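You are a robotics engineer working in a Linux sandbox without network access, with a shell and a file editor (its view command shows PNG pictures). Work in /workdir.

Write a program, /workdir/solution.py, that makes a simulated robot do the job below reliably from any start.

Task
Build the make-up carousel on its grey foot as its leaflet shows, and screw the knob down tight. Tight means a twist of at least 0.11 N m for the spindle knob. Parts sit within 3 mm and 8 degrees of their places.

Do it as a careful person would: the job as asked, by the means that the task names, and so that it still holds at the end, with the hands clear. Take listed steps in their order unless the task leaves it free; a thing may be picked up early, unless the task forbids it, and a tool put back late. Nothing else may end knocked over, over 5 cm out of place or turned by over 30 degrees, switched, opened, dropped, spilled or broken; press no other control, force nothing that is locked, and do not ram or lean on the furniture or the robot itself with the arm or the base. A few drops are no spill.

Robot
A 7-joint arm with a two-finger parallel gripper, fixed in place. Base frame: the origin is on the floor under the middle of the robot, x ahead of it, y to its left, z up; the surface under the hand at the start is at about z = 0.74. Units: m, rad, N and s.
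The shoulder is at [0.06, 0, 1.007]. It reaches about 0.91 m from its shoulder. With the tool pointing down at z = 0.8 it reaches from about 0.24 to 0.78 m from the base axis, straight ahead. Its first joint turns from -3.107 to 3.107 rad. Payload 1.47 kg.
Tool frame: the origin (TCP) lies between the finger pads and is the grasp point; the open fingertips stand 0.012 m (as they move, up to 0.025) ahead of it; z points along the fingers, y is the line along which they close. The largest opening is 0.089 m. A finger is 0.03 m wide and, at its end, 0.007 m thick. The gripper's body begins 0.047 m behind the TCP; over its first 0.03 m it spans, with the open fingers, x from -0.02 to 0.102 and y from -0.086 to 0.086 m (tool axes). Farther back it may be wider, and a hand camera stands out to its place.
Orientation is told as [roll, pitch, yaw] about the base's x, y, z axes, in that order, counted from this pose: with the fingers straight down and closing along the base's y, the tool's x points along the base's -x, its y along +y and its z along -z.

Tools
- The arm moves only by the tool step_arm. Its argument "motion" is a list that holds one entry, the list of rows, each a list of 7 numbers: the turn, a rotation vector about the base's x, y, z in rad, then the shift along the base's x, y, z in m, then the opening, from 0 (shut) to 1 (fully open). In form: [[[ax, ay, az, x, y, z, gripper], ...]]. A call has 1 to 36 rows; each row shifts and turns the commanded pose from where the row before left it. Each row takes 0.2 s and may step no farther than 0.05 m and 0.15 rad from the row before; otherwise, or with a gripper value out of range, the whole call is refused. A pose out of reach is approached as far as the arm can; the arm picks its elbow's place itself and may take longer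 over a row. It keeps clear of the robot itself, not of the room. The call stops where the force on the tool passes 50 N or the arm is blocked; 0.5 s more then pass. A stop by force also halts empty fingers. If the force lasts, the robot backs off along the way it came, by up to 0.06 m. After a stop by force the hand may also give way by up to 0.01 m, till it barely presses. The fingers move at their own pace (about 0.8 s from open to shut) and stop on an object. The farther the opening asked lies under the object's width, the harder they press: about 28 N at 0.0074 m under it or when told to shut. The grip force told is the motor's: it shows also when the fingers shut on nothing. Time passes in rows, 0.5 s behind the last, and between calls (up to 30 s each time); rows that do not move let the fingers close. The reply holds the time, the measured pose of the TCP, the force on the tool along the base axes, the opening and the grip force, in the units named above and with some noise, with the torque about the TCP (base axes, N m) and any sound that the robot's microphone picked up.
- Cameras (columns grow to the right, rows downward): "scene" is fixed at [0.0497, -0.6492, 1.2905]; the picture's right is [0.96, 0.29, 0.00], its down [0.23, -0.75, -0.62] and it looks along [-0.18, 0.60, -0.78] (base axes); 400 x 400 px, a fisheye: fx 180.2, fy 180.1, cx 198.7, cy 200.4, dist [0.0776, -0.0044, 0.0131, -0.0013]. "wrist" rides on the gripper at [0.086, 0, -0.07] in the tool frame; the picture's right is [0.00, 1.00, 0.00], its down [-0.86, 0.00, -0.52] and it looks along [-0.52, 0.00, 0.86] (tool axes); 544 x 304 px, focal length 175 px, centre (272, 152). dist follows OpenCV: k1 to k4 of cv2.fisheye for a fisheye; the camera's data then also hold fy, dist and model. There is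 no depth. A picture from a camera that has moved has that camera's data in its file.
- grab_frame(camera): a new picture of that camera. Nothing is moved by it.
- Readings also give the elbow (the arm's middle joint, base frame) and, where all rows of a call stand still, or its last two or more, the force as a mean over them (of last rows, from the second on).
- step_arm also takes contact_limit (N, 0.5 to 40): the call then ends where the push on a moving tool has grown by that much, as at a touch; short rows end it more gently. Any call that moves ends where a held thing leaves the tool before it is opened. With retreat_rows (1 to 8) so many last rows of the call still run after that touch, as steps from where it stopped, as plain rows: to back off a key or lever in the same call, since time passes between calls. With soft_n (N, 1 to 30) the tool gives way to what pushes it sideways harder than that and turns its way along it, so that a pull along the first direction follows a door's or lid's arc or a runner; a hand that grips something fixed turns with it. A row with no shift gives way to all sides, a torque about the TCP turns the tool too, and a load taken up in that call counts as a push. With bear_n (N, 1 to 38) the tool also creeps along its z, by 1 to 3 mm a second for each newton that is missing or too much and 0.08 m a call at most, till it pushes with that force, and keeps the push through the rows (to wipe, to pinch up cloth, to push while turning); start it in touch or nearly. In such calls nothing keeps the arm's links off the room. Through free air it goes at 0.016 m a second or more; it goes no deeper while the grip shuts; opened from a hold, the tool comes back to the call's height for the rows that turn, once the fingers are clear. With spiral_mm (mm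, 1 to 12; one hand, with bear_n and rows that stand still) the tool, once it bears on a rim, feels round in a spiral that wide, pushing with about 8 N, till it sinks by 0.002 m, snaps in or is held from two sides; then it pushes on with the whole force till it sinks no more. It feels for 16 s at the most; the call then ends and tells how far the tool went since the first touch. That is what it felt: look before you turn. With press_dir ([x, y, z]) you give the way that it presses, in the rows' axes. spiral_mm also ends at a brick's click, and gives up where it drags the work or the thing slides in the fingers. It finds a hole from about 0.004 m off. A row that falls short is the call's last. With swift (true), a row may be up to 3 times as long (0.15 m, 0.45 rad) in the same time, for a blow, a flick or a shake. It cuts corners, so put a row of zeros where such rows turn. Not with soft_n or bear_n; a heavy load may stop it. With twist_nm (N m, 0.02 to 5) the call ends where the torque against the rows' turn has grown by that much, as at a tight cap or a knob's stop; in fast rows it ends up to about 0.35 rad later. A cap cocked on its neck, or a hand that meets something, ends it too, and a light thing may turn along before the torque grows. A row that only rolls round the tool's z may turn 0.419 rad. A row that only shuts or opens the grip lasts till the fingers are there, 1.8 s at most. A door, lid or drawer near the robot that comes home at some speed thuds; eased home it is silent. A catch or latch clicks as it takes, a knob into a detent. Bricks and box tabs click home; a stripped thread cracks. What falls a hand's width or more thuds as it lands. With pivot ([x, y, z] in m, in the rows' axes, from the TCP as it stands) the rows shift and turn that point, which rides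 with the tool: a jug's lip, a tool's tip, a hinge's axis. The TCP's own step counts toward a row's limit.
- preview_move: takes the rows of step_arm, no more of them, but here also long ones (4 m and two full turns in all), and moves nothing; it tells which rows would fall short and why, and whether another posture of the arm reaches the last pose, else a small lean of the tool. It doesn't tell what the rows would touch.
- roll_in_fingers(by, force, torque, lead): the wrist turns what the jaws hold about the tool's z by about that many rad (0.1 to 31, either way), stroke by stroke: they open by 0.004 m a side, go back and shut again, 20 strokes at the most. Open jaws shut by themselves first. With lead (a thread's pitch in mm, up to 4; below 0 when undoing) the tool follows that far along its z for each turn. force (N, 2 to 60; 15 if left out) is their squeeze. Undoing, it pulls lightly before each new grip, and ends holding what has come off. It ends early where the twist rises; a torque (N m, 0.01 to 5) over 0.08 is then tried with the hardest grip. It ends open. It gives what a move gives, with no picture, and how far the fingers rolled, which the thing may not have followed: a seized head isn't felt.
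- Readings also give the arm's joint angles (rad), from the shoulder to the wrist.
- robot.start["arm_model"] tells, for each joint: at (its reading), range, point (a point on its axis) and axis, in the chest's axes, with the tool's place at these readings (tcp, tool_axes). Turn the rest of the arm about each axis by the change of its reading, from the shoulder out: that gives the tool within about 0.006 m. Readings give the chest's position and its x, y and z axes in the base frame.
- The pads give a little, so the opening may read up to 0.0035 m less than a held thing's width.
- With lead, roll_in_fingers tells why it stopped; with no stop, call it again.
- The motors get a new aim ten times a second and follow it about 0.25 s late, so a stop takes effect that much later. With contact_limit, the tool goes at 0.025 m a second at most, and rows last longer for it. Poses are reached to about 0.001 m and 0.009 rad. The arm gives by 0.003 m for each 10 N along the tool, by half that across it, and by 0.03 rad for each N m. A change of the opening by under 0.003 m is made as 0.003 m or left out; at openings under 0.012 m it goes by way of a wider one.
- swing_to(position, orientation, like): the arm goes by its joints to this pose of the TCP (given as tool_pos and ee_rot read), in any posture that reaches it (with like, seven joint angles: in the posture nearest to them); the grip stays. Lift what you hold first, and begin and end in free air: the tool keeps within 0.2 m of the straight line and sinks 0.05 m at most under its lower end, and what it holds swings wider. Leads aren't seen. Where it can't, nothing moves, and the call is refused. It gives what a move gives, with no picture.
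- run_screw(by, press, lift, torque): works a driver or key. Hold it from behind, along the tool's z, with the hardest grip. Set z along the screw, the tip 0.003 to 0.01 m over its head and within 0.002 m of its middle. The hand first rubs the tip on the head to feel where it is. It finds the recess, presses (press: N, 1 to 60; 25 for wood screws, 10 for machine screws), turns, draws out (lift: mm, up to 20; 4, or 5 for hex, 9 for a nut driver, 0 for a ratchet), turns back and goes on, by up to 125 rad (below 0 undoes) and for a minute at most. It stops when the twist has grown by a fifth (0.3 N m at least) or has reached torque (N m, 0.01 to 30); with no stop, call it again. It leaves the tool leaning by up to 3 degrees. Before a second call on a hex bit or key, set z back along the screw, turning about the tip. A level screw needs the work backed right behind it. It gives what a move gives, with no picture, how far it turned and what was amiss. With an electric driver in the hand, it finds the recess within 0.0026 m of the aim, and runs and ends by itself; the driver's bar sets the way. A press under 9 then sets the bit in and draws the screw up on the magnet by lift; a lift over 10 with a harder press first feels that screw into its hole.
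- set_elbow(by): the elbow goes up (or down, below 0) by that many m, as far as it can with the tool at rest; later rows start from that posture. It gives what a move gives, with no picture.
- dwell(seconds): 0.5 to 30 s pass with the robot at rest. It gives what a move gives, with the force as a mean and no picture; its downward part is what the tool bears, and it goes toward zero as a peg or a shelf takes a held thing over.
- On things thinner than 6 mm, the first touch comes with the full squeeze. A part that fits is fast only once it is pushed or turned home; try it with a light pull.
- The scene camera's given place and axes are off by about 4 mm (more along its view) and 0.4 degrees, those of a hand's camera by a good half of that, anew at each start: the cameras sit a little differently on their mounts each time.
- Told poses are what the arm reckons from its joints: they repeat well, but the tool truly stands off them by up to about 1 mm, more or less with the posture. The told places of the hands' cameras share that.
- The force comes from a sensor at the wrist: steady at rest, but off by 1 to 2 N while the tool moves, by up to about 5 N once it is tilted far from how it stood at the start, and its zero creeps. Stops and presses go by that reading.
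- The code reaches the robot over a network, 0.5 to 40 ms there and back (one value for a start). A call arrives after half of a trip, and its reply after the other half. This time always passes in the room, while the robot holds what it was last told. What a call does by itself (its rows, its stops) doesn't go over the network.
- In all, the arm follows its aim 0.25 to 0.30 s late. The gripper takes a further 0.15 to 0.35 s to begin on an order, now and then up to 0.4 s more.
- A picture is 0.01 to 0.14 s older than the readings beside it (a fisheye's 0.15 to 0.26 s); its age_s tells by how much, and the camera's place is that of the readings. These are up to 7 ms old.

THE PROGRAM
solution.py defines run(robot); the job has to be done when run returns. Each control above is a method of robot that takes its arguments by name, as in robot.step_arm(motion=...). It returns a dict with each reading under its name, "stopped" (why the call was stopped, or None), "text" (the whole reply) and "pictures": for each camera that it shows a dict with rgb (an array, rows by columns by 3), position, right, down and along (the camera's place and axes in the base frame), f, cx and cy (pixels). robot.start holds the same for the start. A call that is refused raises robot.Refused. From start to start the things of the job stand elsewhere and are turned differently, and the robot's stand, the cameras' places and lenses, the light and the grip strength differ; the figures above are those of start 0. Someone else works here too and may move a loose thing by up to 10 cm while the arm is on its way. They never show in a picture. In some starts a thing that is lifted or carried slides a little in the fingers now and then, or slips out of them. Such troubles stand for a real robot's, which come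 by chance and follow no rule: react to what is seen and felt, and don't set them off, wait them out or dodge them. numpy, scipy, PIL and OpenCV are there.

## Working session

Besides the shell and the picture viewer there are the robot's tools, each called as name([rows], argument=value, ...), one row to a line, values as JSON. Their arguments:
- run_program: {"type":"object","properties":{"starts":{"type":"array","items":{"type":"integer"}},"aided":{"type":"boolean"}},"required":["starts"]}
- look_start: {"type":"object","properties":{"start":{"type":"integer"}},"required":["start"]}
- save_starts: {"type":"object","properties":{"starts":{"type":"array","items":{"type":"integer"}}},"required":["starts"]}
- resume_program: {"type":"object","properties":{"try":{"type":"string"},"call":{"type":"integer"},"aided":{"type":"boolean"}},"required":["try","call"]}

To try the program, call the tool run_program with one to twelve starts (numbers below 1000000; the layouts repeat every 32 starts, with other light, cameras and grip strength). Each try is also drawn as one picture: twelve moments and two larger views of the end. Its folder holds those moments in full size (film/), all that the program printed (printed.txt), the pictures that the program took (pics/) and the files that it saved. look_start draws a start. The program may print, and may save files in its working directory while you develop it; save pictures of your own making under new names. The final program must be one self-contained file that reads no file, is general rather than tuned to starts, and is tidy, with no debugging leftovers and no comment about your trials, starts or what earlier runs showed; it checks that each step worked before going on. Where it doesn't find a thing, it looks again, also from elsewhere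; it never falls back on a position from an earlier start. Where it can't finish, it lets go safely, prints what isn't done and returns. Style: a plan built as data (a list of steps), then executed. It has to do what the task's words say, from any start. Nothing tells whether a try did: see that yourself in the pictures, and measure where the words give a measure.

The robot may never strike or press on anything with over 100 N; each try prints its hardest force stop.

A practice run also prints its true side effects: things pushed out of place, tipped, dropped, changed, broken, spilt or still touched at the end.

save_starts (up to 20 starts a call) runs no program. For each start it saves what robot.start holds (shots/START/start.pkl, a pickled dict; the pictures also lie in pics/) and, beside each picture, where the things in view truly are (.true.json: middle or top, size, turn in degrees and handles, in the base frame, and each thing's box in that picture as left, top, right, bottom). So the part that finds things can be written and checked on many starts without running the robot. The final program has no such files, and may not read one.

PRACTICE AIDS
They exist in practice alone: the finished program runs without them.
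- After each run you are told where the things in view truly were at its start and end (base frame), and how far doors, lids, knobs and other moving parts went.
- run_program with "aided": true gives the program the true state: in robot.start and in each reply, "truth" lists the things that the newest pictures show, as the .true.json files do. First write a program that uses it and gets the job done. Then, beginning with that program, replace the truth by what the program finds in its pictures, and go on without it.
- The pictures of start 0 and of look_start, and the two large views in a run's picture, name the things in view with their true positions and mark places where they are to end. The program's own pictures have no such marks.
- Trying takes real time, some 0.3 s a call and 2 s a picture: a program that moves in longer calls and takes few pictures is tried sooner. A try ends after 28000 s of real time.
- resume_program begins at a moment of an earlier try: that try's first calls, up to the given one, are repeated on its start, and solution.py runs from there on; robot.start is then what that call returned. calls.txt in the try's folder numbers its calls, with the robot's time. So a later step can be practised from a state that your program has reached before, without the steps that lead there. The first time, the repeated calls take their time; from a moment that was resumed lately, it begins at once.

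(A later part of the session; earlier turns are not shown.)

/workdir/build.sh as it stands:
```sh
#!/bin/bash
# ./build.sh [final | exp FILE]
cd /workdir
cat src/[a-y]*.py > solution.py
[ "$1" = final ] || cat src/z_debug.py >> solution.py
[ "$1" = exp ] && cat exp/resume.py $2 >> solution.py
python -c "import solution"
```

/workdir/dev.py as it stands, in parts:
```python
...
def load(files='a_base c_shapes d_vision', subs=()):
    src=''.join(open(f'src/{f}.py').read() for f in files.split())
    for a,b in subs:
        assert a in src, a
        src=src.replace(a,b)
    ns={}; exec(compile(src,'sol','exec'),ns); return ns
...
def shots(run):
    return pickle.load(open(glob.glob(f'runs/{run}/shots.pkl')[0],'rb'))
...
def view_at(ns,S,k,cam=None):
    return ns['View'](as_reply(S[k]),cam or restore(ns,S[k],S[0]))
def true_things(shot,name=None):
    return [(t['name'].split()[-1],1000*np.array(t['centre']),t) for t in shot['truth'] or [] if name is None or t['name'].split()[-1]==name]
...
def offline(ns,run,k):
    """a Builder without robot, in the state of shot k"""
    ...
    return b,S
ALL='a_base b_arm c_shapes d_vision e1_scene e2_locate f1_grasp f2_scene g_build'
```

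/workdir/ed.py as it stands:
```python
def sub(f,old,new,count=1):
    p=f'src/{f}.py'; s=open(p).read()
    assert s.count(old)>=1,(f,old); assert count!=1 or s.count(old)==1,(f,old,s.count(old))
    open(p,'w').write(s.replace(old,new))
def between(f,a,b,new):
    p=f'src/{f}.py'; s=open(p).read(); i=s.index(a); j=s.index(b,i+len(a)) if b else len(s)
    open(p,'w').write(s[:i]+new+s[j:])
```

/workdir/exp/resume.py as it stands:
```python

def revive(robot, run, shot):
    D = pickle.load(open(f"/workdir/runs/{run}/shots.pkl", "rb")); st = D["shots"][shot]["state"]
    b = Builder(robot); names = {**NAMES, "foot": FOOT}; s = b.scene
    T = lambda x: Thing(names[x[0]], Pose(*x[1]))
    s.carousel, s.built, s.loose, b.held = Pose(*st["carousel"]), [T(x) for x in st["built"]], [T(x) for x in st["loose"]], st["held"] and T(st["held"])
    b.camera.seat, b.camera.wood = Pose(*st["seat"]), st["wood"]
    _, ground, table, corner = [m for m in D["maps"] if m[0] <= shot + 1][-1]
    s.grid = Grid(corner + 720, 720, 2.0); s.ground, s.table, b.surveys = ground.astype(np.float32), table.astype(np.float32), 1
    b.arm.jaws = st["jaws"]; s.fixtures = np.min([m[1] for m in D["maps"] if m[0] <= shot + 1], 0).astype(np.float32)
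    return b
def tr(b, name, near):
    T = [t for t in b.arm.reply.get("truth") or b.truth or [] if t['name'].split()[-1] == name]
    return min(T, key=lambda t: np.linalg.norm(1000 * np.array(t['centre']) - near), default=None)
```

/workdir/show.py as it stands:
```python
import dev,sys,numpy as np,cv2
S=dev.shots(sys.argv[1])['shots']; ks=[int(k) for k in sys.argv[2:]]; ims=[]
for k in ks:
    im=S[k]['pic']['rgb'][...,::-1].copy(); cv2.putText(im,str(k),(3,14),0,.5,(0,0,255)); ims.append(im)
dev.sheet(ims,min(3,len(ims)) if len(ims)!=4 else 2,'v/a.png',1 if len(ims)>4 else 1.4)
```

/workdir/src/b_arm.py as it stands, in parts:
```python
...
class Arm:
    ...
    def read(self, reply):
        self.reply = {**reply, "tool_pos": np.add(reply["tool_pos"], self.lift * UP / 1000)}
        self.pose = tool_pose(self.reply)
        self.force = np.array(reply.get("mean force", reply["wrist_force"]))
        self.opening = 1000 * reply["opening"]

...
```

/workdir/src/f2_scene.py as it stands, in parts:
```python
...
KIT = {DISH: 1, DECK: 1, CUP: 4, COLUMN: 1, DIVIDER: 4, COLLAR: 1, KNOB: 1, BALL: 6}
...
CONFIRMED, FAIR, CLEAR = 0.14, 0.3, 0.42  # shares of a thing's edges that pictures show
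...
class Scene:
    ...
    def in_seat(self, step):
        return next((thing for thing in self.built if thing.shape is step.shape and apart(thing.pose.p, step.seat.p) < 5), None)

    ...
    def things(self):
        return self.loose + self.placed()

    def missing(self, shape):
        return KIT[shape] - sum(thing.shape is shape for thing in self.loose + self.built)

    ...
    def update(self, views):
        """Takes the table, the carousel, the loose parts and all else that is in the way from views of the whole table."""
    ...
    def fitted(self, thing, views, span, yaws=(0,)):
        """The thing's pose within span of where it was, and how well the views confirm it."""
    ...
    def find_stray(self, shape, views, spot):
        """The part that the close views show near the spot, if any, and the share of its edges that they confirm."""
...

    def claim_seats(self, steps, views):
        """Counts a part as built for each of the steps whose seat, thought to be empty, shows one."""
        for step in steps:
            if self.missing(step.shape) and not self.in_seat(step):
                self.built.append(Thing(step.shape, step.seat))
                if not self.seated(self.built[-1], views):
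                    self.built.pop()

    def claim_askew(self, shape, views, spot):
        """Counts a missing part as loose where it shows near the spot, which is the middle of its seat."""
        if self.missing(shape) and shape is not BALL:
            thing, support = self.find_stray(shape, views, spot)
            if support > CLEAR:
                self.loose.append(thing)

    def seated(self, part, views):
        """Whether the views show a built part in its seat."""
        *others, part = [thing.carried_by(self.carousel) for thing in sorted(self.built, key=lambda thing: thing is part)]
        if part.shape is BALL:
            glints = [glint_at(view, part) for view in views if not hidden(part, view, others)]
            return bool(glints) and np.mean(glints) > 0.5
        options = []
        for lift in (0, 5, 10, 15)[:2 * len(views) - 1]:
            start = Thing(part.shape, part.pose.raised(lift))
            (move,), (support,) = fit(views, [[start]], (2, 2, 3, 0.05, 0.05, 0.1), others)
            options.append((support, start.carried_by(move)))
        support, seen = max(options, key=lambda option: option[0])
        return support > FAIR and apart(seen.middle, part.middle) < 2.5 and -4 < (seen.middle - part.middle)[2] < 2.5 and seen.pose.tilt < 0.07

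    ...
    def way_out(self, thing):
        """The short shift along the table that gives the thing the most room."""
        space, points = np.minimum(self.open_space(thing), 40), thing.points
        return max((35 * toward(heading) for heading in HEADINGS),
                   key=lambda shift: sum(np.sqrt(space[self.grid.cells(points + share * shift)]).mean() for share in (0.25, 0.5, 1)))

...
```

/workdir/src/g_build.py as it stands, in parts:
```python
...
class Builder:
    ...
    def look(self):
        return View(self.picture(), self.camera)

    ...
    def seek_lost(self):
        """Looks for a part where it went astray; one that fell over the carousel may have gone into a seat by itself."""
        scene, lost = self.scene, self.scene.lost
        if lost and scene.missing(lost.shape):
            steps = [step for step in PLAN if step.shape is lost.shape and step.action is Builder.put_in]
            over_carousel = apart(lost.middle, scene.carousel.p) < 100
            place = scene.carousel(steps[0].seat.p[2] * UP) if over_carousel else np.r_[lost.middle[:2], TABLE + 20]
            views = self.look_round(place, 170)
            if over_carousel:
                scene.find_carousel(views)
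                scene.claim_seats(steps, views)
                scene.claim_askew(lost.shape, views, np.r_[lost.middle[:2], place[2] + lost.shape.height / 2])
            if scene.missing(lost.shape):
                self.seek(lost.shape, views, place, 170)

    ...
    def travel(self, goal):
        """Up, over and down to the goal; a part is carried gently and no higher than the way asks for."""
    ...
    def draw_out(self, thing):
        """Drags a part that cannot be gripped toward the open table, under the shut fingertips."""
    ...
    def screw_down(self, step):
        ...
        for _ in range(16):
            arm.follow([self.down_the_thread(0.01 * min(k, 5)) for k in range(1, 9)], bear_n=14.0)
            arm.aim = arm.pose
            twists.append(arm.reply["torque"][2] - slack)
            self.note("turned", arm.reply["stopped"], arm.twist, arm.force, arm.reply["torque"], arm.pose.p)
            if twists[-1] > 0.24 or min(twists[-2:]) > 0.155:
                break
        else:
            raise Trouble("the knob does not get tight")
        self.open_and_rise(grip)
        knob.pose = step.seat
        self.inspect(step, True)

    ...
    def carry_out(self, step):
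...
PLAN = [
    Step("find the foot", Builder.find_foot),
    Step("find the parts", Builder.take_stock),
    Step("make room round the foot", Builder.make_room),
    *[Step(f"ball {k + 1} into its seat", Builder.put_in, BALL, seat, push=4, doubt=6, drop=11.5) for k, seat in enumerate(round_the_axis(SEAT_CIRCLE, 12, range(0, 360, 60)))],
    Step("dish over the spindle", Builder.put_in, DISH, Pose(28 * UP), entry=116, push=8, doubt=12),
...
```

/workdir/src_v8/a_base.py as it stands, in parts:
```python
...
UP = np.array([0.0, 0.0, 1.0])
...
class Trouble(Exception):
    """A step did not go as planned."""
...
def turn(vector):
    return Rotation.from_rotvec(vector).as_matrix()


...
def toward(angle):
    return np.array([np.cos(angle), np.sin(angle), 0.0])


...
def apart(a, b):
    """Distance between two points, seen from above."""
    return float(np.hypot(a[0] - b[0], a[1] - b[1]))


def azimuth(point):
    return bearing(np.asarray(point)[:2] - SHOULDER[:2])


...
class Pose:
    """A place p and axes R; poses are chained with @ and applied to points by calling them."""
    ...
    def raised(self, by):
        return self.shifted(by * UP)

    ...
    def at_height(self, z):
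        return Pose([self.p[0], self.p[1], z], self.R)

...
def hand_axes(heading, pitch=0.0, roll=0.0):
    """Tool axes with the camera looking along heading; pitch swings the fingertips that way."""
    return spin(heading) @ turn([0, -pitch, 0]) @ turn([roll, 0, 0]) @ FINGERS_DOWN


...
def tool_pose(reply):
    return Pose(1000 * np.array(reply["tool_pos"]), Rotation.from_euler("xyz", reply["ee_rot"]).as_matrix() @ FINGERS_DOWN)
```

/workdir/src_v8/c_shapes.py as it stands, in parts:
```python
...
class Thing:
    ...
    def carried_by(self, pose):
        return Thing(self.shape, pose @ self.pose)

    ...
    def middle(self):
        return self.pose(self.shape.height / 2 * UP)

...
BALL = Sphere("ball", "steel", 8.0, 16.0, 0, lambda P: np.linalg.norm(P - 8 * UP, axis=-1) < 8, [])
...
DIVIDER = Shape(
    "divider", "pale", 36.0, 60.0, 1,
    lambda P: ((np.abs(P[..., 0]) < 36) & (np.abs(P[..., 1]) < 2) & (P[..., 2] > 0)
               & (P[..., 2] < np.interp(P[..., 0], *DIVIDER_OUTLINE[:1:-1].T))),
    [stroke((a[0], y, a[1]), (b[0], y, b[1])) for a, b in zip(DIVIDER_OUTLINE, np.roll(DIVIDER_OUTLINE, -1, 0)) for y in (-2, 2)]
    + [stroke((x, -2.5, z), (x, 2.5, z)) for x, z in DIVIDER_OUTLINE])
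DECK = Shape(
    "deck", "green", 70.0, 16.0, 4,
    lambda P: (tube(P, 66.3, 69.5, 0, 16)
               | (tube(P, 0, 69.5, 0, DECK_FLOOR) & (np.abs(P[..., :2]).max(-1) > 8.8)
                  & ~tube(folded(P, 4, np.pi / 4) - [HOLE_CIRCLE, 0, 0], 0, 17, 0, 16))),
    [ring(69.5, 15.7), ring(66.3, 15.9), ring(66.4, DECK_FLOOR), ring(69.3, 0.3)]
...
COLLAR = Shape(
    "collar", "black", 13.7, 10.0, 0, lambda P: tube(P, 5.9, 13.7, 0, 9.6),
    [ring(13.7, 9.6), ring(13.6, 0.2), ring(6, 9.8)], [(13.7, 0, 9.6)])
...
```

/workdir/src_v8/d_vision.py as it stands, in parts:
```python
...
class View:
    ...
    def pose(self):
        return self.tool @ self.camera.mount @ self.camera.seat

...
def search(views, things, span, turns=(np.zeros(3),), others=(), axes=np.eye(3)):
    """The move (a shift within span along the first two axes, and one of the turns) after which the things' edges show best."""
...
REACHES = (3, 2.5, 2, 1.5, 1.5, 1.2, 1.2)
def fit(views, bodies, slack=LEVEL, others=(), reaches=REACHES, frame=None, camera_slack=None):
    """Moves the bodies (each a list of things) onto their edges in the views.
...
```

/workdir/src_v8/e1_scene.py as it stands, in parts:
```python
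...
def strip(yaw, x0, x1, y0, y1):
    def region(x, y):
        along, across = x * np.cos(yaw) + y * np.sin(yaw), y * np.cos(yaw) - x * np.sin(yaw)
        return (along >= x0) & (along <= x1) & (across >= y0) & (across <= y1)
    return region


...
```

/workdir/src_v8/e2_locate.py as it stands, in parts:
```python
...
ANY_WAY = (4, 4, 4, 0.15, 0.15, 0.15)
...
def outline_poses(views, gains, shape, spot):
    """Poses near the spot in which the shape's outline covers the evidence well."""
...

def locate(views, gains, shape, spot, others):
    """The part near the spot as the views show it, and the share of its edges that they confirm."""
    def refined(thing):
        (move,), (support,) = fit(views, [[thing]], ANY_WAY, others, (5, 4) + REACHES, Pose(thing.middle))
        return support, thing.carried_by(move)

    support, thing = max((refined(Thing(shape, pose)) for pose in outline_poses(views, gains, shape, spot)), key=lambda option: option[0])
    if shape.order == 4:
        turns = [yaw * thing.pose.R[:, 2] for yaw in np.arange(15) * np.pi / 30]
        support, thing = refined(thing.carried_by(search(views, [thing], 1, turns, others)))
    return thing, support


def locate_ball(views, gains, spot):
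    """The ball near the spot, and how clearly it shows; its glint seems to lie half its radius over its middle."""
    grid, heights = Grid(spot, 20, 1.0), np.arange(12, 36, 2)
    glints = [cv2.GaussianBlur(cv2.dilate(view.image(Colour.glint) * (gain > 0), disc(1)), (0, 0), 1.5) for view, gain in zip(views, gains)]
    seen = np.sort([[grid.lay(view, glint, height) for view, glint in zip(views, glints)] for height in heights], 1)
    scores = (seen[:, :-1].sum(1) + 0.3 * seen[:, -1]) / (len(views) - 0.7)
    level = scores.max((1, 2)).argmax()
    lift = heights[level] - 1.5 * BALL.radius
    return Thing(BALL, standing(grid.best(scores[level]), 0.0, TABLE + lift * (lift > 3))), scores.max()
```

View /workdir/v/a.png

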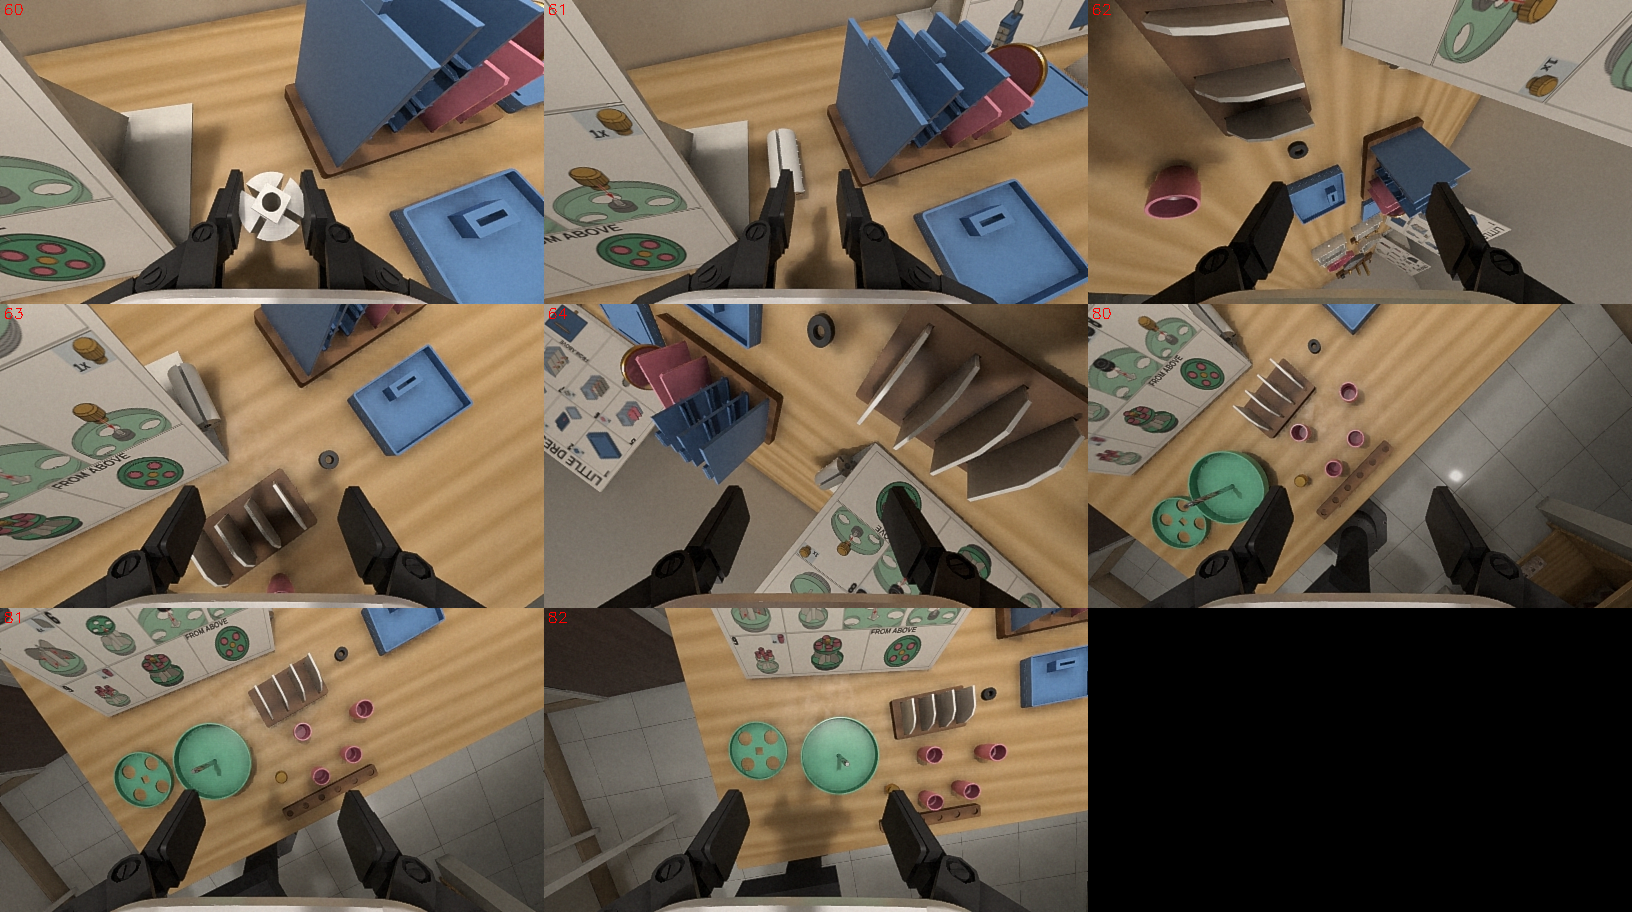

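```bash
cd /workdir && awk '/STEP divider 4/{p=1} p' runs/048_start344/log.txt | grep -v refused | sed 's/ r\[[^]]*\]//' | cut -c1-150 | head -16; cat > t61.py <<'EOF'
import dev,numpy as np,sys,time
ns=dev.load(dev.ALL); globals().update({k:v for k,v in ns.items() if not k.startswith('__')})
np.set_printoptions(suppress=True,precision=1,linewidth=200)
for run,k0,kl in [('048_start344',87,86),('048_start344',101,86)]:
    b,S=dev.offline(ns,run,k0+2); s=b.scene; shape=DIVIDER
    V=[dev.view_at(ns,S,j,b.camera) for j in range(k0,k0+3)]
    lost=Thing(shape,Pose(*S[kl]['state']['held'][1])).carried_by(tool_pose(S[kl]['reply']))
    T=min([(c,x) for j in range(k0,k0+3) for n,c,x in dev.true_things(S[j]) if n=='divider'],key=lambda o:-o[1]['tilt'])
    spot=np.r_[lost.middle[:2],802]; print(lost.middle,T[0])
    for sp in (spot,T[0]):
        t,sup=s.find_stray(shape,V,sp); print(run,k0,'sup %.2f'%sup,'err',t.middle-T[0],'tilt %.0f'%np.degrees(t.pose.tilt),T[1]['tilt'])
    placed=Thing(shape,lost.pose.at_height(772)); R=[]
    for lift in (0,5,10,15):
      for vec in [np.zeros(3)]+[a*placed.pose.R[:,i] for a in (-.2,.2,-.4,.4) for i in (0,1)]:
        st=placed.carried_by(Pose(placed.middle+lift*UP,turn(vec))@Pose(-placed.middle)); (m,),(u,)=fit(V,[[st]],ANY_WAY,s.things(),(5,4)+REACHES,Pose(st.middle)); R.append((u,st.carried_by(m),lift,vec@placed.pose.R))
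    for u,t,l,v in sorted(R,key=lambda o:-o[0])[:6]: print('   edges: sup %.2f'%u,'err',t.middle-T[0],'tilt %.0f'%np.degrees(t.pose.tilt),l,v)
EOF
python t61.py
```

```text
[634 #78 c399] STEP divider 4 into its groove
[642 #79 c403] sight divider [ 530.65 -446.91  745.  ] 0.35 | err [ 0.6  0.1 -0. ] mytilt 0 yaw 0 tilt 0
[644 #80 c405] sight divider [ 530.62 -447.15  745.  ] 0.32 | err [ 0.6 -0.1 -0. ] mytilt 0 yaw 0 tilt 0
[650 #81 c409] gripped divider [-10.31  -0.    62.7 ] 0.24 | err [0.5 0.2 0. ] mytilt 0 yaw 0 tilt 0
[652 #81 c410] seat cost 3.19
[659 #82 c414] carousel [ 451.89 -181.82  740.  ] 0.51 | err [-0.1  0.2  0.5] mytilt 0 yaw 0 tilt 0
[667 #83 c420]   level 78.40 False 104.30 [ 0.26 -0.28 -0.16] [0.08, -0.06, 0.01]
[667 #83 c420] lowered 104.30
[676 #84 c426]   level 78.40 False 84.30 [-0.11  0.09 -0.17] [0.02, -0.06, 0.0]
[676 #84 c426] lowered 84.30
[685 #85 c432]   level 78.40 False 78.70 [-0.03  0.11  0.09] [0.05, -0.07, 0.01]
[685 #85 c432] TROUBLE the divider is not in the fingers || []
[685 #86 c433] LOST divider [-14.31  -0.04  81.17] [ 405.9  -201.8   933.07] r[-3.018, -0.63, -0.317] 
[709 #89 c447] UNSEATED divider 3  | err [  7.6   1.5 -11. ] mytilt 0 yaw 1 tilt 22
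[766 #100 c481] surveyed missing {'divider': 1} moved [] carousel [ 451.52 -182.32  740.  ]
[806 #103 c493] UNSEATED divider 3  | err [  7.5   1.4 -11. ] mytilt 0 yaw 1 tilt 22
[ 408.5 -200.6  880.7] [ 402. -202.  813.]
048_start344 87 sup 0.42 err [ 5.2  2.1 -1.9] tilt 46 22
048_start344 87 sup 0.42 err [-3.9 -1.5 -2. ] tilt 0 22
   edges: sup 0.52 err [ 0.1  0.  -0.9] tilt 21 15 [-0.  -0.2  0. ]
   edges: sup 0.51 err [-0. -0. -1.] tilt 20 5 [0. 0. 0.]
   edges: sup 0.51 err [ 0.8  0.3 -0.9] tilt 24 10 [-0.  -0.4  0. ]
   edges: sup 0.51 err [ 0.4  0.1 -0.9] tilt 22 10 [-0.  -0.2  0. ]
   edges: sup 0.51 err [ 0.9  0.3 -0.8] tilt 24 15 [-0.  -0.4  0. ]
   edges: sup 0.50 err [ 0.   0.  -0.9] tilt 19 10 [0. 0. 0.]
[ 408.5 -200.6  880.7] [ 402. -202.  813.]
048_start344 101 sup 0.41 err [ 4.   1.7 -1.4] tilt 42 22
048_start344 101 sup 0.40 err [ 6.1  2.6 -1.8] tilt 48 22
   edges: sup 0.52 err [ 0.3  0.1 -0.7] tilt 21 10 [-0.  -0.2  0. ]
   edges: sup 0.52 err [-0.   0.  -0.7] tilt 21 15 [-0.  -0.2  0. ]
   edges: sup 0.50 err [ 1.   0.4 -0.6] tilt 24 15 [-0.  -0.4  0. ]
   edges: sup 0.49 err [ 1.2  0.5 -0.6] tilt 25 10 [-0.  -0.4  0. ]
   edges: sup 0.49 err [ 1.8  0.8 -0.7] tilt 27 5 [-0.  -0.4  0. ]
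   edges: sup 0.42 err [ 1.8  0.7 -1. ] tilt 20 5 [-0.  -0.2  0. ]
```

```bash
cd /workdir && cat > /tmp/p4.py <<'EOF'
from ed import *
between('e2_locate','def locate(views','def locate_ball','''def best_fit(views, shape, poses, others, slack=ANY_WAY, reaches=(5, 4) + REACHES):
    """Fits the shape from each of the poses; gives the part that the views confirm best, and the share of its edges that they show."""
    options = []
    for thing in (Thing(shape, pose) for pose in poses):
        (move,), (support,) = fit(views, [[thing]], slack, others, reaches, Pose(thing.middle))
        options.append((thing.carried_by(move), support))
    return max(options, key=lambda option: option[1])


def locate(views, gains, shape, spot, others):
    """The part near the spot as the views show it, and the share of its edges that they confirm."""
    thing, support = best_fit(views, shape, outline_poses(views, gains, shape, spot), others)
    if shape.order == 4:
        turns = [yaw * thing.pose.R[:, 2] for yaw in np.arange(15) * np.pi / 30]
        return best_fit(views, shape, [search(views, [thing], 1, turns, others) @ thing.pose], others)
    return thing, support


''')
between('f2_scene','    def claim_seats','    def seated','''    def claim_seats(self, steps, views):
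        """Looks for a missing part at each of the steps' seats that is thought to be empty; it may sit there, or stand askew."""
        for step in steps:
            if self.missing(step.shape) and not self.in_seat(step):
                self.built.append(Thing(step.shape, step.seat))
                if not self.seated(self.built[-1], views):
                    self.claim_askew(self.built.pop().carried_by(self.carousel), views)

    def claim_askew(self, part, views):
        if part.shape is not BALL:
            tips = [np.zeros(3)] + [0.25 * toward(part.pose.yaw + k * np.pi / 2) for k in range(4)]
            poses = [Pose(part.middle + lift * UP, turn(tip)) @ Pose(-part.middle) @ part.pose for lift in (3, 10, 17) for tip in tips]
            thing, support = best_fit(views, part.shape, poses, self.placed())
            if support > CLEAR:
                self.loose.append(thing)

''')
between('f2_scene','''        options = []
        for lift in (0, 5, 10, 15)''','        return support > FAIR','''        poses = [part.pose.raised(lift) for lift in (0, 5, 10, 15)[:2 * len(views) - 1]]
        seen, support = best_fit(views, part.shape, poses, others, (2, 2, 3, 0.05, 0.05, 0.1), REACHES)
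''')
sub('g_build','''                scene.claim_askew(lost.shape, views, np.r_[lost.middle[:2], place[2] + lost.shape.height / 2])
''','')
EOF
python /tmp/p4.py && ./build.sh && cat > t62.py <<'EOF'
import dev,numpy as np,sys,time,re,glob
ns=dev.load(dev.ALL,[("            if support > CLEAR:\n","            self.tried.append(round(float(support),2))\n            if support > CLEAR:\n")]); globals().update({k:v for k,v in ns.items() if not k.startswith('__')})
np.set_printoptions(suppress=True,precision=1,linewidth=200)
N={s.name:s for s in KIT}
for run in sys.argv[1:]:
  for f in sorted(glob.glob(f'runs/{run}*/log.txt')):
    done=set(); n=0
    for l in open(f):
        m=re.search(r'#(\d+) c\d+\] (UN)?SEATED (\w+) 3',l)
        if not m or m[3]=='ball' or m[1] in done or n>=3: continue
        done.add(m[1]); k=int(m[1]); b,S=dev.offline(ns,f[5:-8],k); s=b.scene; shape=N[m[3]]
        if 'seek_lost' not in S[k]['tag']: continue
        n+=1; V=[dev.view_at(ns,S,j,b.camera) for j in range(k-2,k+1)]; s.tried=[]; t0=time.time(); nl=len(s.loose)
        s.claim_seats([st for st in PLAN if st.shape is shape and st.action is Builder.put_in],V)
        T=[(c,x['tilt']) for j in range(k-2,k+1) for nn,c,x in dev.true_things(S[j]) if nn==shape.name and apart(c,s.carousel.p)<100]
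        out=''
        for t in s.loose[nl:]:
            c,tl=min(T,key=lambda o:np.linalg.norm(o[0]-t.middle)) if T else (0,0); out=f'askew err {t.middle-c} tilt {np.degrees(t.pose.tilt):.0f}/{tl}'
        print(f[5:-8],k,m[2],shape.name,s.tried,out,'true',{(tl,round(c[2])) for c,tl in T},'%.0fs'%(time.time()-t0),flush=True)
EOF
timeout 570 python t62.py 04[4-8]
```

```text
045_start226 184 UN knob [0.03]  true {(90, 876)} 2s
045_start226 204 UN knob [0.04]  true {(90, 876)} 2s
046_start322 96 UN deck [0.62] askew err [ 0.1 -0.  -0.6] tilt 12/13 true {(13, 869)} 5s
046_start329 81 UN divider [0.4, 0.08]  true {(0, 802), (23, 813)} 6s
046_start329 95 UN divider [0.36, 0.07]  true {(0, 802), (23, 813)} 6s
047_start332 93 UN divider [0.47] askew err [-0.2  0.5  0.5] tilt 23/22 true {(22, 812), (0, 802)} 3s
047_start332 107 UN divider [0.5] askew err [-0.5  0.8  0.5] tilt 24/22 true {(22, 812), (0, 802)} 3s
047_start332 116 UN divider [0.5] askew err [-0.   0.3  0.4] tilt 22/22 true {(22, 812), (0, 802)} 3s
047_start339 121 UN collar [0.53] askew err [ 0.4 -0.   0.1] tilt 12/13 true {(13, 871)} 2s
047_start339 144 UN collar [0.47] askew err [ 0.3 -0.1 -0.1] tilt 13/13 true {(13, 871)} 2s
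047_start343 57 UN dish []  true {(0, 780)} 1s
047_start343 101 UN dish []  true {(0, 780)} 1s
047_start343 169 UN dish []  true {(0, 780)} 1s
048_start344 89 UN divider [0.51] askew err [ 0.5  0.2 -0.9] tilt 23/22 true {(22, 813), (0, 802)} 3s
048_start344 103 UN divider [0.52] askew err [ 0.1  0.1 -0.6] tilt 21/22 true {(22, 813), (0, 802)} 3s
```

```bash
cd /workdir && python - <<'EOF'
from ed import *
sub('f2_scene','''            if support > CLEAR:
                self.loose.append(thing)''','''            if support > FAIR:
                self.loose.append(thing)''')
EOF
cat exp/resume.py; cat exp/drop4.py
```

```text
def revive(robot, run, shot):
    D = pickle.load(open(f"/workdir/runs/{run}/shots.pkl", "rb")); st = D["shots"][shot]["state"]
    b = Builder(robot); names = {**NAMES, "foot": FOOT}; s = b.scene
    T = lambda x: Thing(names[x[0]], Pose(*x[1]))
    s.carousel, s.built, s.loose, b.held = Pose(*st["carousel"]), [T(x) for x in st["built"]], [T(x) for x in st["loose"]], st["held"] and T(st["held"])
    b.camera.seat, b.camera.wood = Pose(*st["seat"]), st["wood"]
    _, ground, table, corner = [m for m in D["maps"] if m[0] <= shot + 1][-1]
    s.grid = Grid(corner + 720, 720, 2.0); s.ground, s.table, b.surveys = ground.astype(np.float32), table.astype(np.float32), 1
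    b.arm.jaws = st["jaws"]; s.fixtures = np.min([m[1] for m in D["maps"] if m[0] <= shot + 1], 0).astype(np.float32)
    return b
def tr(b, name, near):
    T = [t for t in b.arm.reply.get("truth") or b.truth or [] if t['name'].split()[-1] == name]
    return min(T, key=lambda t: np.linalg.norm(1000 * np.array(t['centre']) - near), default=None)
def _run(robot):
    b = Builder(robot); s, arm = b.scene, b.arm
    rng = np.random.default_rng(int(1e4 * abs(robot.start["tool_pos"][1] + robot.start["tool_pos"][0])) + SEED)
    follow, left = arm.follow, [None]
    def dropping(poses, **options):
        if left[0] is None or not b.held or options or np.linalg.norm(poses[-1].p - arm.aim.p) < 1: return follow(poses, **options)
        n, left[0] = left[0], left[0] - len(poses)
        if left[0] > 0: return follow(poses)
        left[0] = None; poses = (poses + poses[-1:] * 3)[:n + 3]; rows = arm.rows(poses)
        for row in rows[0][n:]: row[-1] = min(1, (grip_of(b.held).width + 12) / FULL_OPENING)
        robot.step_arm(motion=rows); arm.aim = poses[-1]; arm.rest(); arm.aim = arm.pose
        b.note("STEP", "  dropped at", arm.pose.p.round(), "from axis", round(apart(arm.pose.p, s.carousel.p)))
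        arm.reply["stopped"] = "forced drop"
        return False
    arm.follow = dropping
    for step in PLAN:
        b.note("STEP", step.title)
        left[0] = int(rng.uniform(3, 30)) if step.action is Builder.put_in and rng.random() < CHANCE[step.shape] else None
        if not b.carry_out(step):
            b.note("STEP", "  FAILED"); print("not done:", step.title)
            if step.shape not in (BALL, DIVIDER, CUP, COLLAR): break
            KIT[step.shape] -= s.missing(step.shape); s.lost = None
    b.overview(380, azimuth(s.carousel.p))
SEED = 0
ATTEMPTS = 6
CHANCE = {BALL: 0.3, DISH: 0.4, COLUMN: 0.6, DIVIDER: 0.7, DECK: 0.4, COLLAR: 0.6, KNOB: 0.6, CUP: 0.5}
```

```bash
cd /workdir && cat > exp/draw.py <<'EOF'
def _run(robot):
    b = Builder(robot); s, arm = b.scene, b.arm
    for step in PLAN[:2]: b.carry_out(step)
    for shape in (COLLAR, DECK):
        thing = next(t for t in s.loose if t.shape is shape); before = thing.middle; shift = s.way_out(thing)
        try: b.draw_out(thing)
        except Trouble as t: print("trouble", t)
        b.arm.jaws = 89.0; b.travel(Pose(thing.middle + 150 * UP, hand_axes(azimuth(thing.middle) + np.pi))); b.look()
        t = tr(b, shape.name, before)
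        print(shape.name, "asked", shift.round(), "moved", t and (1000 * np.array(t["centre"]) - before).round(), t and t["tilt"])
EOF
./build.sh exp exp/draw.py
```

```text
(no output)
```

run_program(starts=[2,12], aided=true)

```text
start 2: the program ran to its end; ended at 105 s after 67 calls; force stops 0; side effects: none; picture: runs/049_start2/film.png
truly, at the start (base frame, m): carousel foot middle [0.521, 0.416, 0.812], turned -86.0 degrees; turntable dish middle [0.414, 0.611, 0.752], turned -93.0 degrees; grooved column middle [0.47, 0.104, 0.785], turned -179.0 degrees; dish divider middle [0.615, 0.295, 0.775], turned 174.0 degrees; dish divider middle [0.611, 0.255, 0.775], turned 174.0 degrees; dish divider middle [0.606, 0.215, 0.775], turned 174.0 degrees; dish divider middle [0.602, 0.175, 0.775], turned 174.0 degrees; cup deck middle [0.641, 0.607, 0.748], turned -178.0 degrees; brush cup middle [0.535, 0.038, 0.762], turned -159.0 degrees; brush cup middle [0.721, 0.085, 0.762], turned -66.0 degrees; brush cup middle [0.45, 0.291, 0.762], turned -66.0 degrees; brush cup middle [0.423, 0.174, 0.762], turned -159.0 degrees; bearing ball middle [0.524, 0.145, 0.748], turned -48.0 degrees; bearing ball middle [0.506, 0.253, 0.748], turned -23.0 degrees; bearing ball middle [0.411, 0.227, 0.748], turned -41.0 degrees; bearing ball middle [0.35, 0.043, 0.748], turned 90.0 degrees
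truly, at the end (base frame, m): carousel foot middle [0.521, 0.416, 0.812], turned -86.0 degrees; turntable dish middle [0.414, 0.611, 0.752], turned -93.0 degrees; grooved column middle [0.47, 0.104, 0.785], turned -179.0 degrees; dish divider middle [0.615, 0.295, 0.775], turned 174.0 degrees; dish divider middle [0.611, 0.255, 0.775], turned 174.0 degrees; dish divider middle [0.606, 0.215, 0.775], turned 174.0 degrees; dish divider middle [0.602, 0.175, 0.775], turned 174.0 degrees; cup deck middle [0.641, 0.607, 0.748], turned -178.0 degrees; brush cup middle [0.535, 0.038, 0.762], turned -159.0 degrees; brush cup middle [0.45, 0.291, 0.762], turned -66.0 degrees; brush cup middle [0.423, 0.174, 0.762], turned -159.0 degrees; bearing ball middle [0.524, 0.145, 0.748], turned -48.0 degrees; bearing ball middle [0.506, 0.253, 0.748], turned -23.0 degrees; bearing ball middle [0.411, 0.227, 0.748], turned -41.0 degrees; bearing ball middle [0.487, 0.206, 0.748], turned -92.0 degrees; bearing ball middle [0.372, 0.478, 0.748], turned 95.0 degrees
collar asked [ 0. 35.  0.] moved None None
un_path>.Trouble: there is no clear way

start 12: the program ran to its end; ended at 123 s after 73 calls; force stops 0; side effects: none; picture: runs/049_start12/film.png
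truly, at the start (base frame, m): carousel foot middle [0.126, 0.463, 0.812], turned 0.0 degrees; turntable dish middle [-0.084, 0.388, 0.752], turned 1.0 degrees; grooved column middle [0.493, 0.56, 0.785], turned 27.0 degrees; dish divider middle [0.275, 0.577, 0.775], turned -78.0 degrees; dish divider middle [0.314, 0.585, 0.775], turned -78.0 degrees; dish divider middle [0.353, 0.593, 0.775], turned -78.0 degrees; dish divider middle [0.392, 0.602, 0.775], turned -78.0 degrees; cup deck middle [-0.063, 0.607, 0.748], turned -14.0 degrees; brush cup middle [0.234, 0.4, 0.762], turned 85.0 degrees; brush cup middle [0.504, 0.308, 0.762], turned 158.0 degrees; brush cup middle [0.295, 0.376, 0.762], turned -30.0 degrees; brush cup middle [0.176, 0.592, 0.762], turned 57.0 degrees; bearing ball middle [0.527, 0.356, 0.748], turned -36.0 degrees; spindle collar middle [0.428, 0.441, 0.745], turned 164.0 degrees; spindle knob middle [0.076, 0.303, 0.753], turned -78.0 degrees
truly, at the end (base frame, m): carousel foot middle [0.126, 0.463, 0.812], turned 0.0 degrees; turntable dish middle [-0.084, 0.388, 0.752], turned 1.0 degrees; grooved column middle [0.493, 0.56, 0.785], turned 27.0 degrees; dish divider middle [0.275, 0.577, 0.775], turned -78.0 degrees; dish divider middle [0.314, 0.585, 0.775], turned -78.0 degrees; dish divider middle [0.353, 0.593, 0.775], turned -78.0 degrees; dish divider middle [0.392, 0.602, 0.775], turned -78.0 degrees; cup deck middle [-0.029, 0.606, 0.748], turned -15.0 degrees; brush cup middle [0.234, 0.4, 0.762], turned 85.0 degrees; brush cup middle [0.504, 0.308, 0.762], turned 158.0 degrees; brush cup middle [0.295, 0.376, 0.762], turned -30.0 degrees; brush cup middle [0.176, 0.592, 0.762], turned 57.0 degrees; bearing ball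 middle [0.366, 0.447, 0.748], turned -95.0 degrees; bearing ball middle [0.442, 0.376, 0.748], turned 145.0 degrees; bearing ball middle [0.527, 0.356, 0.748], turned -36.0 degrees; bearing ball middle [0.326, 0.458, 0.748], turned -112.0 degrees
collar asked [ 0. 35.  0.] moved None None
deck asked [35.  0.  0.] moved [35.  1. -0.] 0
```

```bash
cd /workdir && grep -h "draw\|Trouble\|File" runs/049*/log.txt | cut -c1-150 | tail; python - <<'EOF'
import dev,numpy as np
for r in ('049_start2','049_start12'):
    S=dev.shots(r)['shots']
    print(r,[(k,c.round().tolist(),t['tilt']) for k in range(len(S)) for n,c,t in dev.true_things(S[k],'collar')][-2:], len(S), [x[1][0].round() for x in S[-1]['state']['loose'] if x[0]=='collar'])
EOF
python show.py 049_start12 16 17
```

```text
[76 #15 c51] draw 0.03 [ 0. 35.  0.]
[101 #16 c62] draw 0.25 [35.  0.  0.]
[85 #16 c57] draw 0.15 [ 0. 35.  0.]
[105 #17 c67] draw inf [-33.81  -9.06   0.  ]
  File "solution.py", line 2131, in run
  File "solution.py", line 2156, in _run
  File "solution.py", line 1586, in travel
    raise Trouble("there is no clear way")
<run_path>.Trouble: there is no clear way
049_start2 [(12, [410.0, 354.0, 745.0], 0), (15, [410.0, 354.0, 745.0], 0)] 18 [array([410., 355., 740.])]
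049_start12 [(0, [428.0, 441.0, 745.0], 0), (14, [428.0, 441.0, 745.0], 0)] 18 [array([427., 440., 740.])]
```

View /workdir/v/a.png

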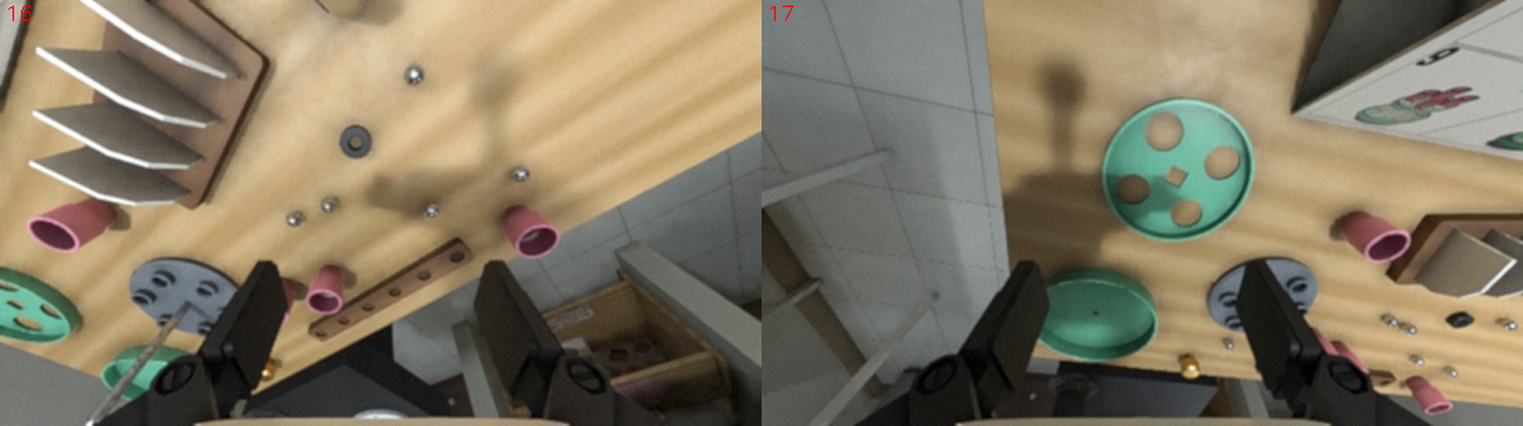

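```bash
cd /workdir && python - <<'EOF'
import dev,numpy as np
ns=dev.load(dev.ALL); globals().update({k:v for k,v in ns.items() if not k.startswith('__')})
for r,k in (('049_start12',16),('049_start2',17)):
    b,S=dev.offline(ns,r,k); v=dev.view_at(ns,S,k,b.camera); t=[t for t in b.scene.loose if t.shape is COLLAR][0]
    p,u=b.scene.fitted(t,[v],45); print((p.p-t.pose.p).round(),u)
EOF
./build.sh
```

```text
[ 2. 35.  0.] 0.617630368187314
[ 2. 33.  0.] 0.6747049604143415
```

```bash
cd /workdir && python - <<'EOF'
import dev,numpy as np,glob,re
for f in sorted(glob.glob('runs/04[678]*/log.txt')):
    L=open(f).read()
    if 'STEP cup 1' not in L: continue
    tail=L[L.index('STEP cup 1')-30:]; k0=int(re.search(r'#(\d+) c\d+\] STEP cup 1',L)[1])
    tq=[l for l in L.splitlines() if '] turned ' in l and 'round' not in l]
    tw=[float(re.findall(r'\[([^\]]*)\]',l)[2].split(',')[2]) for l in tq[-3:]]
    turns=re.findall(r'turned round (\S+)',tail)
    if not turns: continue
    S=dev.shots(f[5:-8])['shots']
    y=[(t['yaw'],round(c[2])) for k in range(k0,len(S)) for n,c,t in dev.true_things(S[k],'knob')]
    fy=[t['yaw'] for k in range(0,len(S)) for n,c,t in dev.true_things(S[k],'foot')]
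    print(f[5:-8],turns,tw,y[0],y[-1],'foot',fy[0],fy[-1])
EOF
```

```text
046_start328 ['-1.57'] [0.13, 0.15, 0.15] (66.0, 888) (66.0, 888) foot -45.0 -45.0
```

```bash
cd /workdir && python - <<'EOF'
import glob,re
for f in sorted(glob.glob('runs/04[78]*/log.txt')):
    L=open(f).read().splitlines()
    g=[l for l in L if 'gripped knob' in l and 'r[' not in l]
    tq=[l for l in L if '] turned ' in l and 'round' not in l]
    if not g: continue
    z=lambda l,i: re.findall(r'\[([^\]]*)\]',l)[i].split(',')[2].strip()
    print(f[14:-8],z(g[-1],2),'|',' '.join(z(l,2) for l in tq))
EOF
```

```text
333 0.0 | 0.09 0.1 0.12 0.11 0.16 0.14 0.13 0.06 0.16 0.19
334 -0.02 | 0.02 0.03 0.04 0.06 0.08 0.13 0.14 0.15
335 -0.02 | 0.12 0.12 0.15 0.17 0.19
336 -0.01 | 0.05 0.03 0.08 0.1 0.12 0.14 0.15 0.15
337 0.0 | 0.06 0.04 0.04 0.09 0.1 0.15 0.17 0.19
338 -0.01 | 0.09 0.12 0.14 0.15 0.18
339 0.01 | 0.07 0.11 0.11 0.12 0.08 0.02 0.11 0.14 0.17 0.16 0.17 0.17
340 0.03 | 0.11 0.12 0.15 0.15 0.18 0.16 0.22 0.08 0.14 0.09 0.1 0.04 0.12 0.21 0.23
341 0.02 | 0.11 0.11 0.14 0.15 0.16 0.18 0.18
342 -0.05 | 0.06 0.11 0.12 0.16 0.17 0.2
332 0.03 | 0.03 0.11 0.13 0.16 0.03 0.15 0.17 0.16 0.18 0.19 0.22
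343 -0.02 | 0.05 0.08 0.06 0.11 0.06 0.03 -0.04 0.1 0.14 0.13 0.19 0.18
344 0.03 | 0.03 -0.01 0.09 0.13 0.11 0.14 0.17 0.2 0.21
345 -0.01 | 0.06 0.07 0.09 0.03 0.1 0.14 0.1 0.16 0.2
346 -0.01 | -0.01 0.02 0.08 0.09 0.11 0.13 0.15 0.17 0.18
348 0.0 | 0.1 0.12 0.15 0.16 0.19
349 0.01 | -0.08 -0.01 0.07 0.09 0.12 0.14 0.16 0.17 0.19
350 0.02 | 0.11 0.12 0.13 0.16 0.17 0.2
351 0.01 | 0.11 0.11 0.11 0.08 -0.02 0.04 0.02 0.11 0.14 0.18 0.18
352 -0.01 | 0.09 0.1 0.12 0.13 0.16 0.16
353 0.07 | 0.06 0.06 0.06 0.1 0.07 0.12 0.16 0.17 0.19 0.21
```

```bash
cd /workdir && python - <<'EOF'
from ed import *
sub('g_build','''            raise Trouble("the knob does not get tight")
''','''            raise Trouble("the knob does not get tight")
        print(f"the knob is tight at {twists[-1]:.2f} N m")
''')
EOF
sed -e 's/^SEED = 0/SEED = 7/' exp/drop4.py > exp/drop5.py && ./build.sh exp exp/drop5.py && cat dl.sh
```

```text
#!/bin/bash
for f in runs/$1*/log.txt; do echo "== $f"; grep -E "STEP |stray|set down|TROUBLE|touched|Error| SEATED|^cpu" $f | grep -v "forced drop" | sed -e 's/ r\[[^]]*\]//' -e 's/^\[[0-9]* \(#[0-9]*\) c[0-9]*\]/\1/' -e 's/ || .*//' -e '/set down/s/ | err.*//' -e 's/  */ /g' -e 's/\(stray .*\] [01]\.[0-9]*\) \[[^]]*\]/\1/' | awk '{ if ($2=="STEP" && $3!="dropped" && $3!="FAILED") {p=$0} else { if (p) print p; p=""; print } }' | cut -c1-${2:-120}; done
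```

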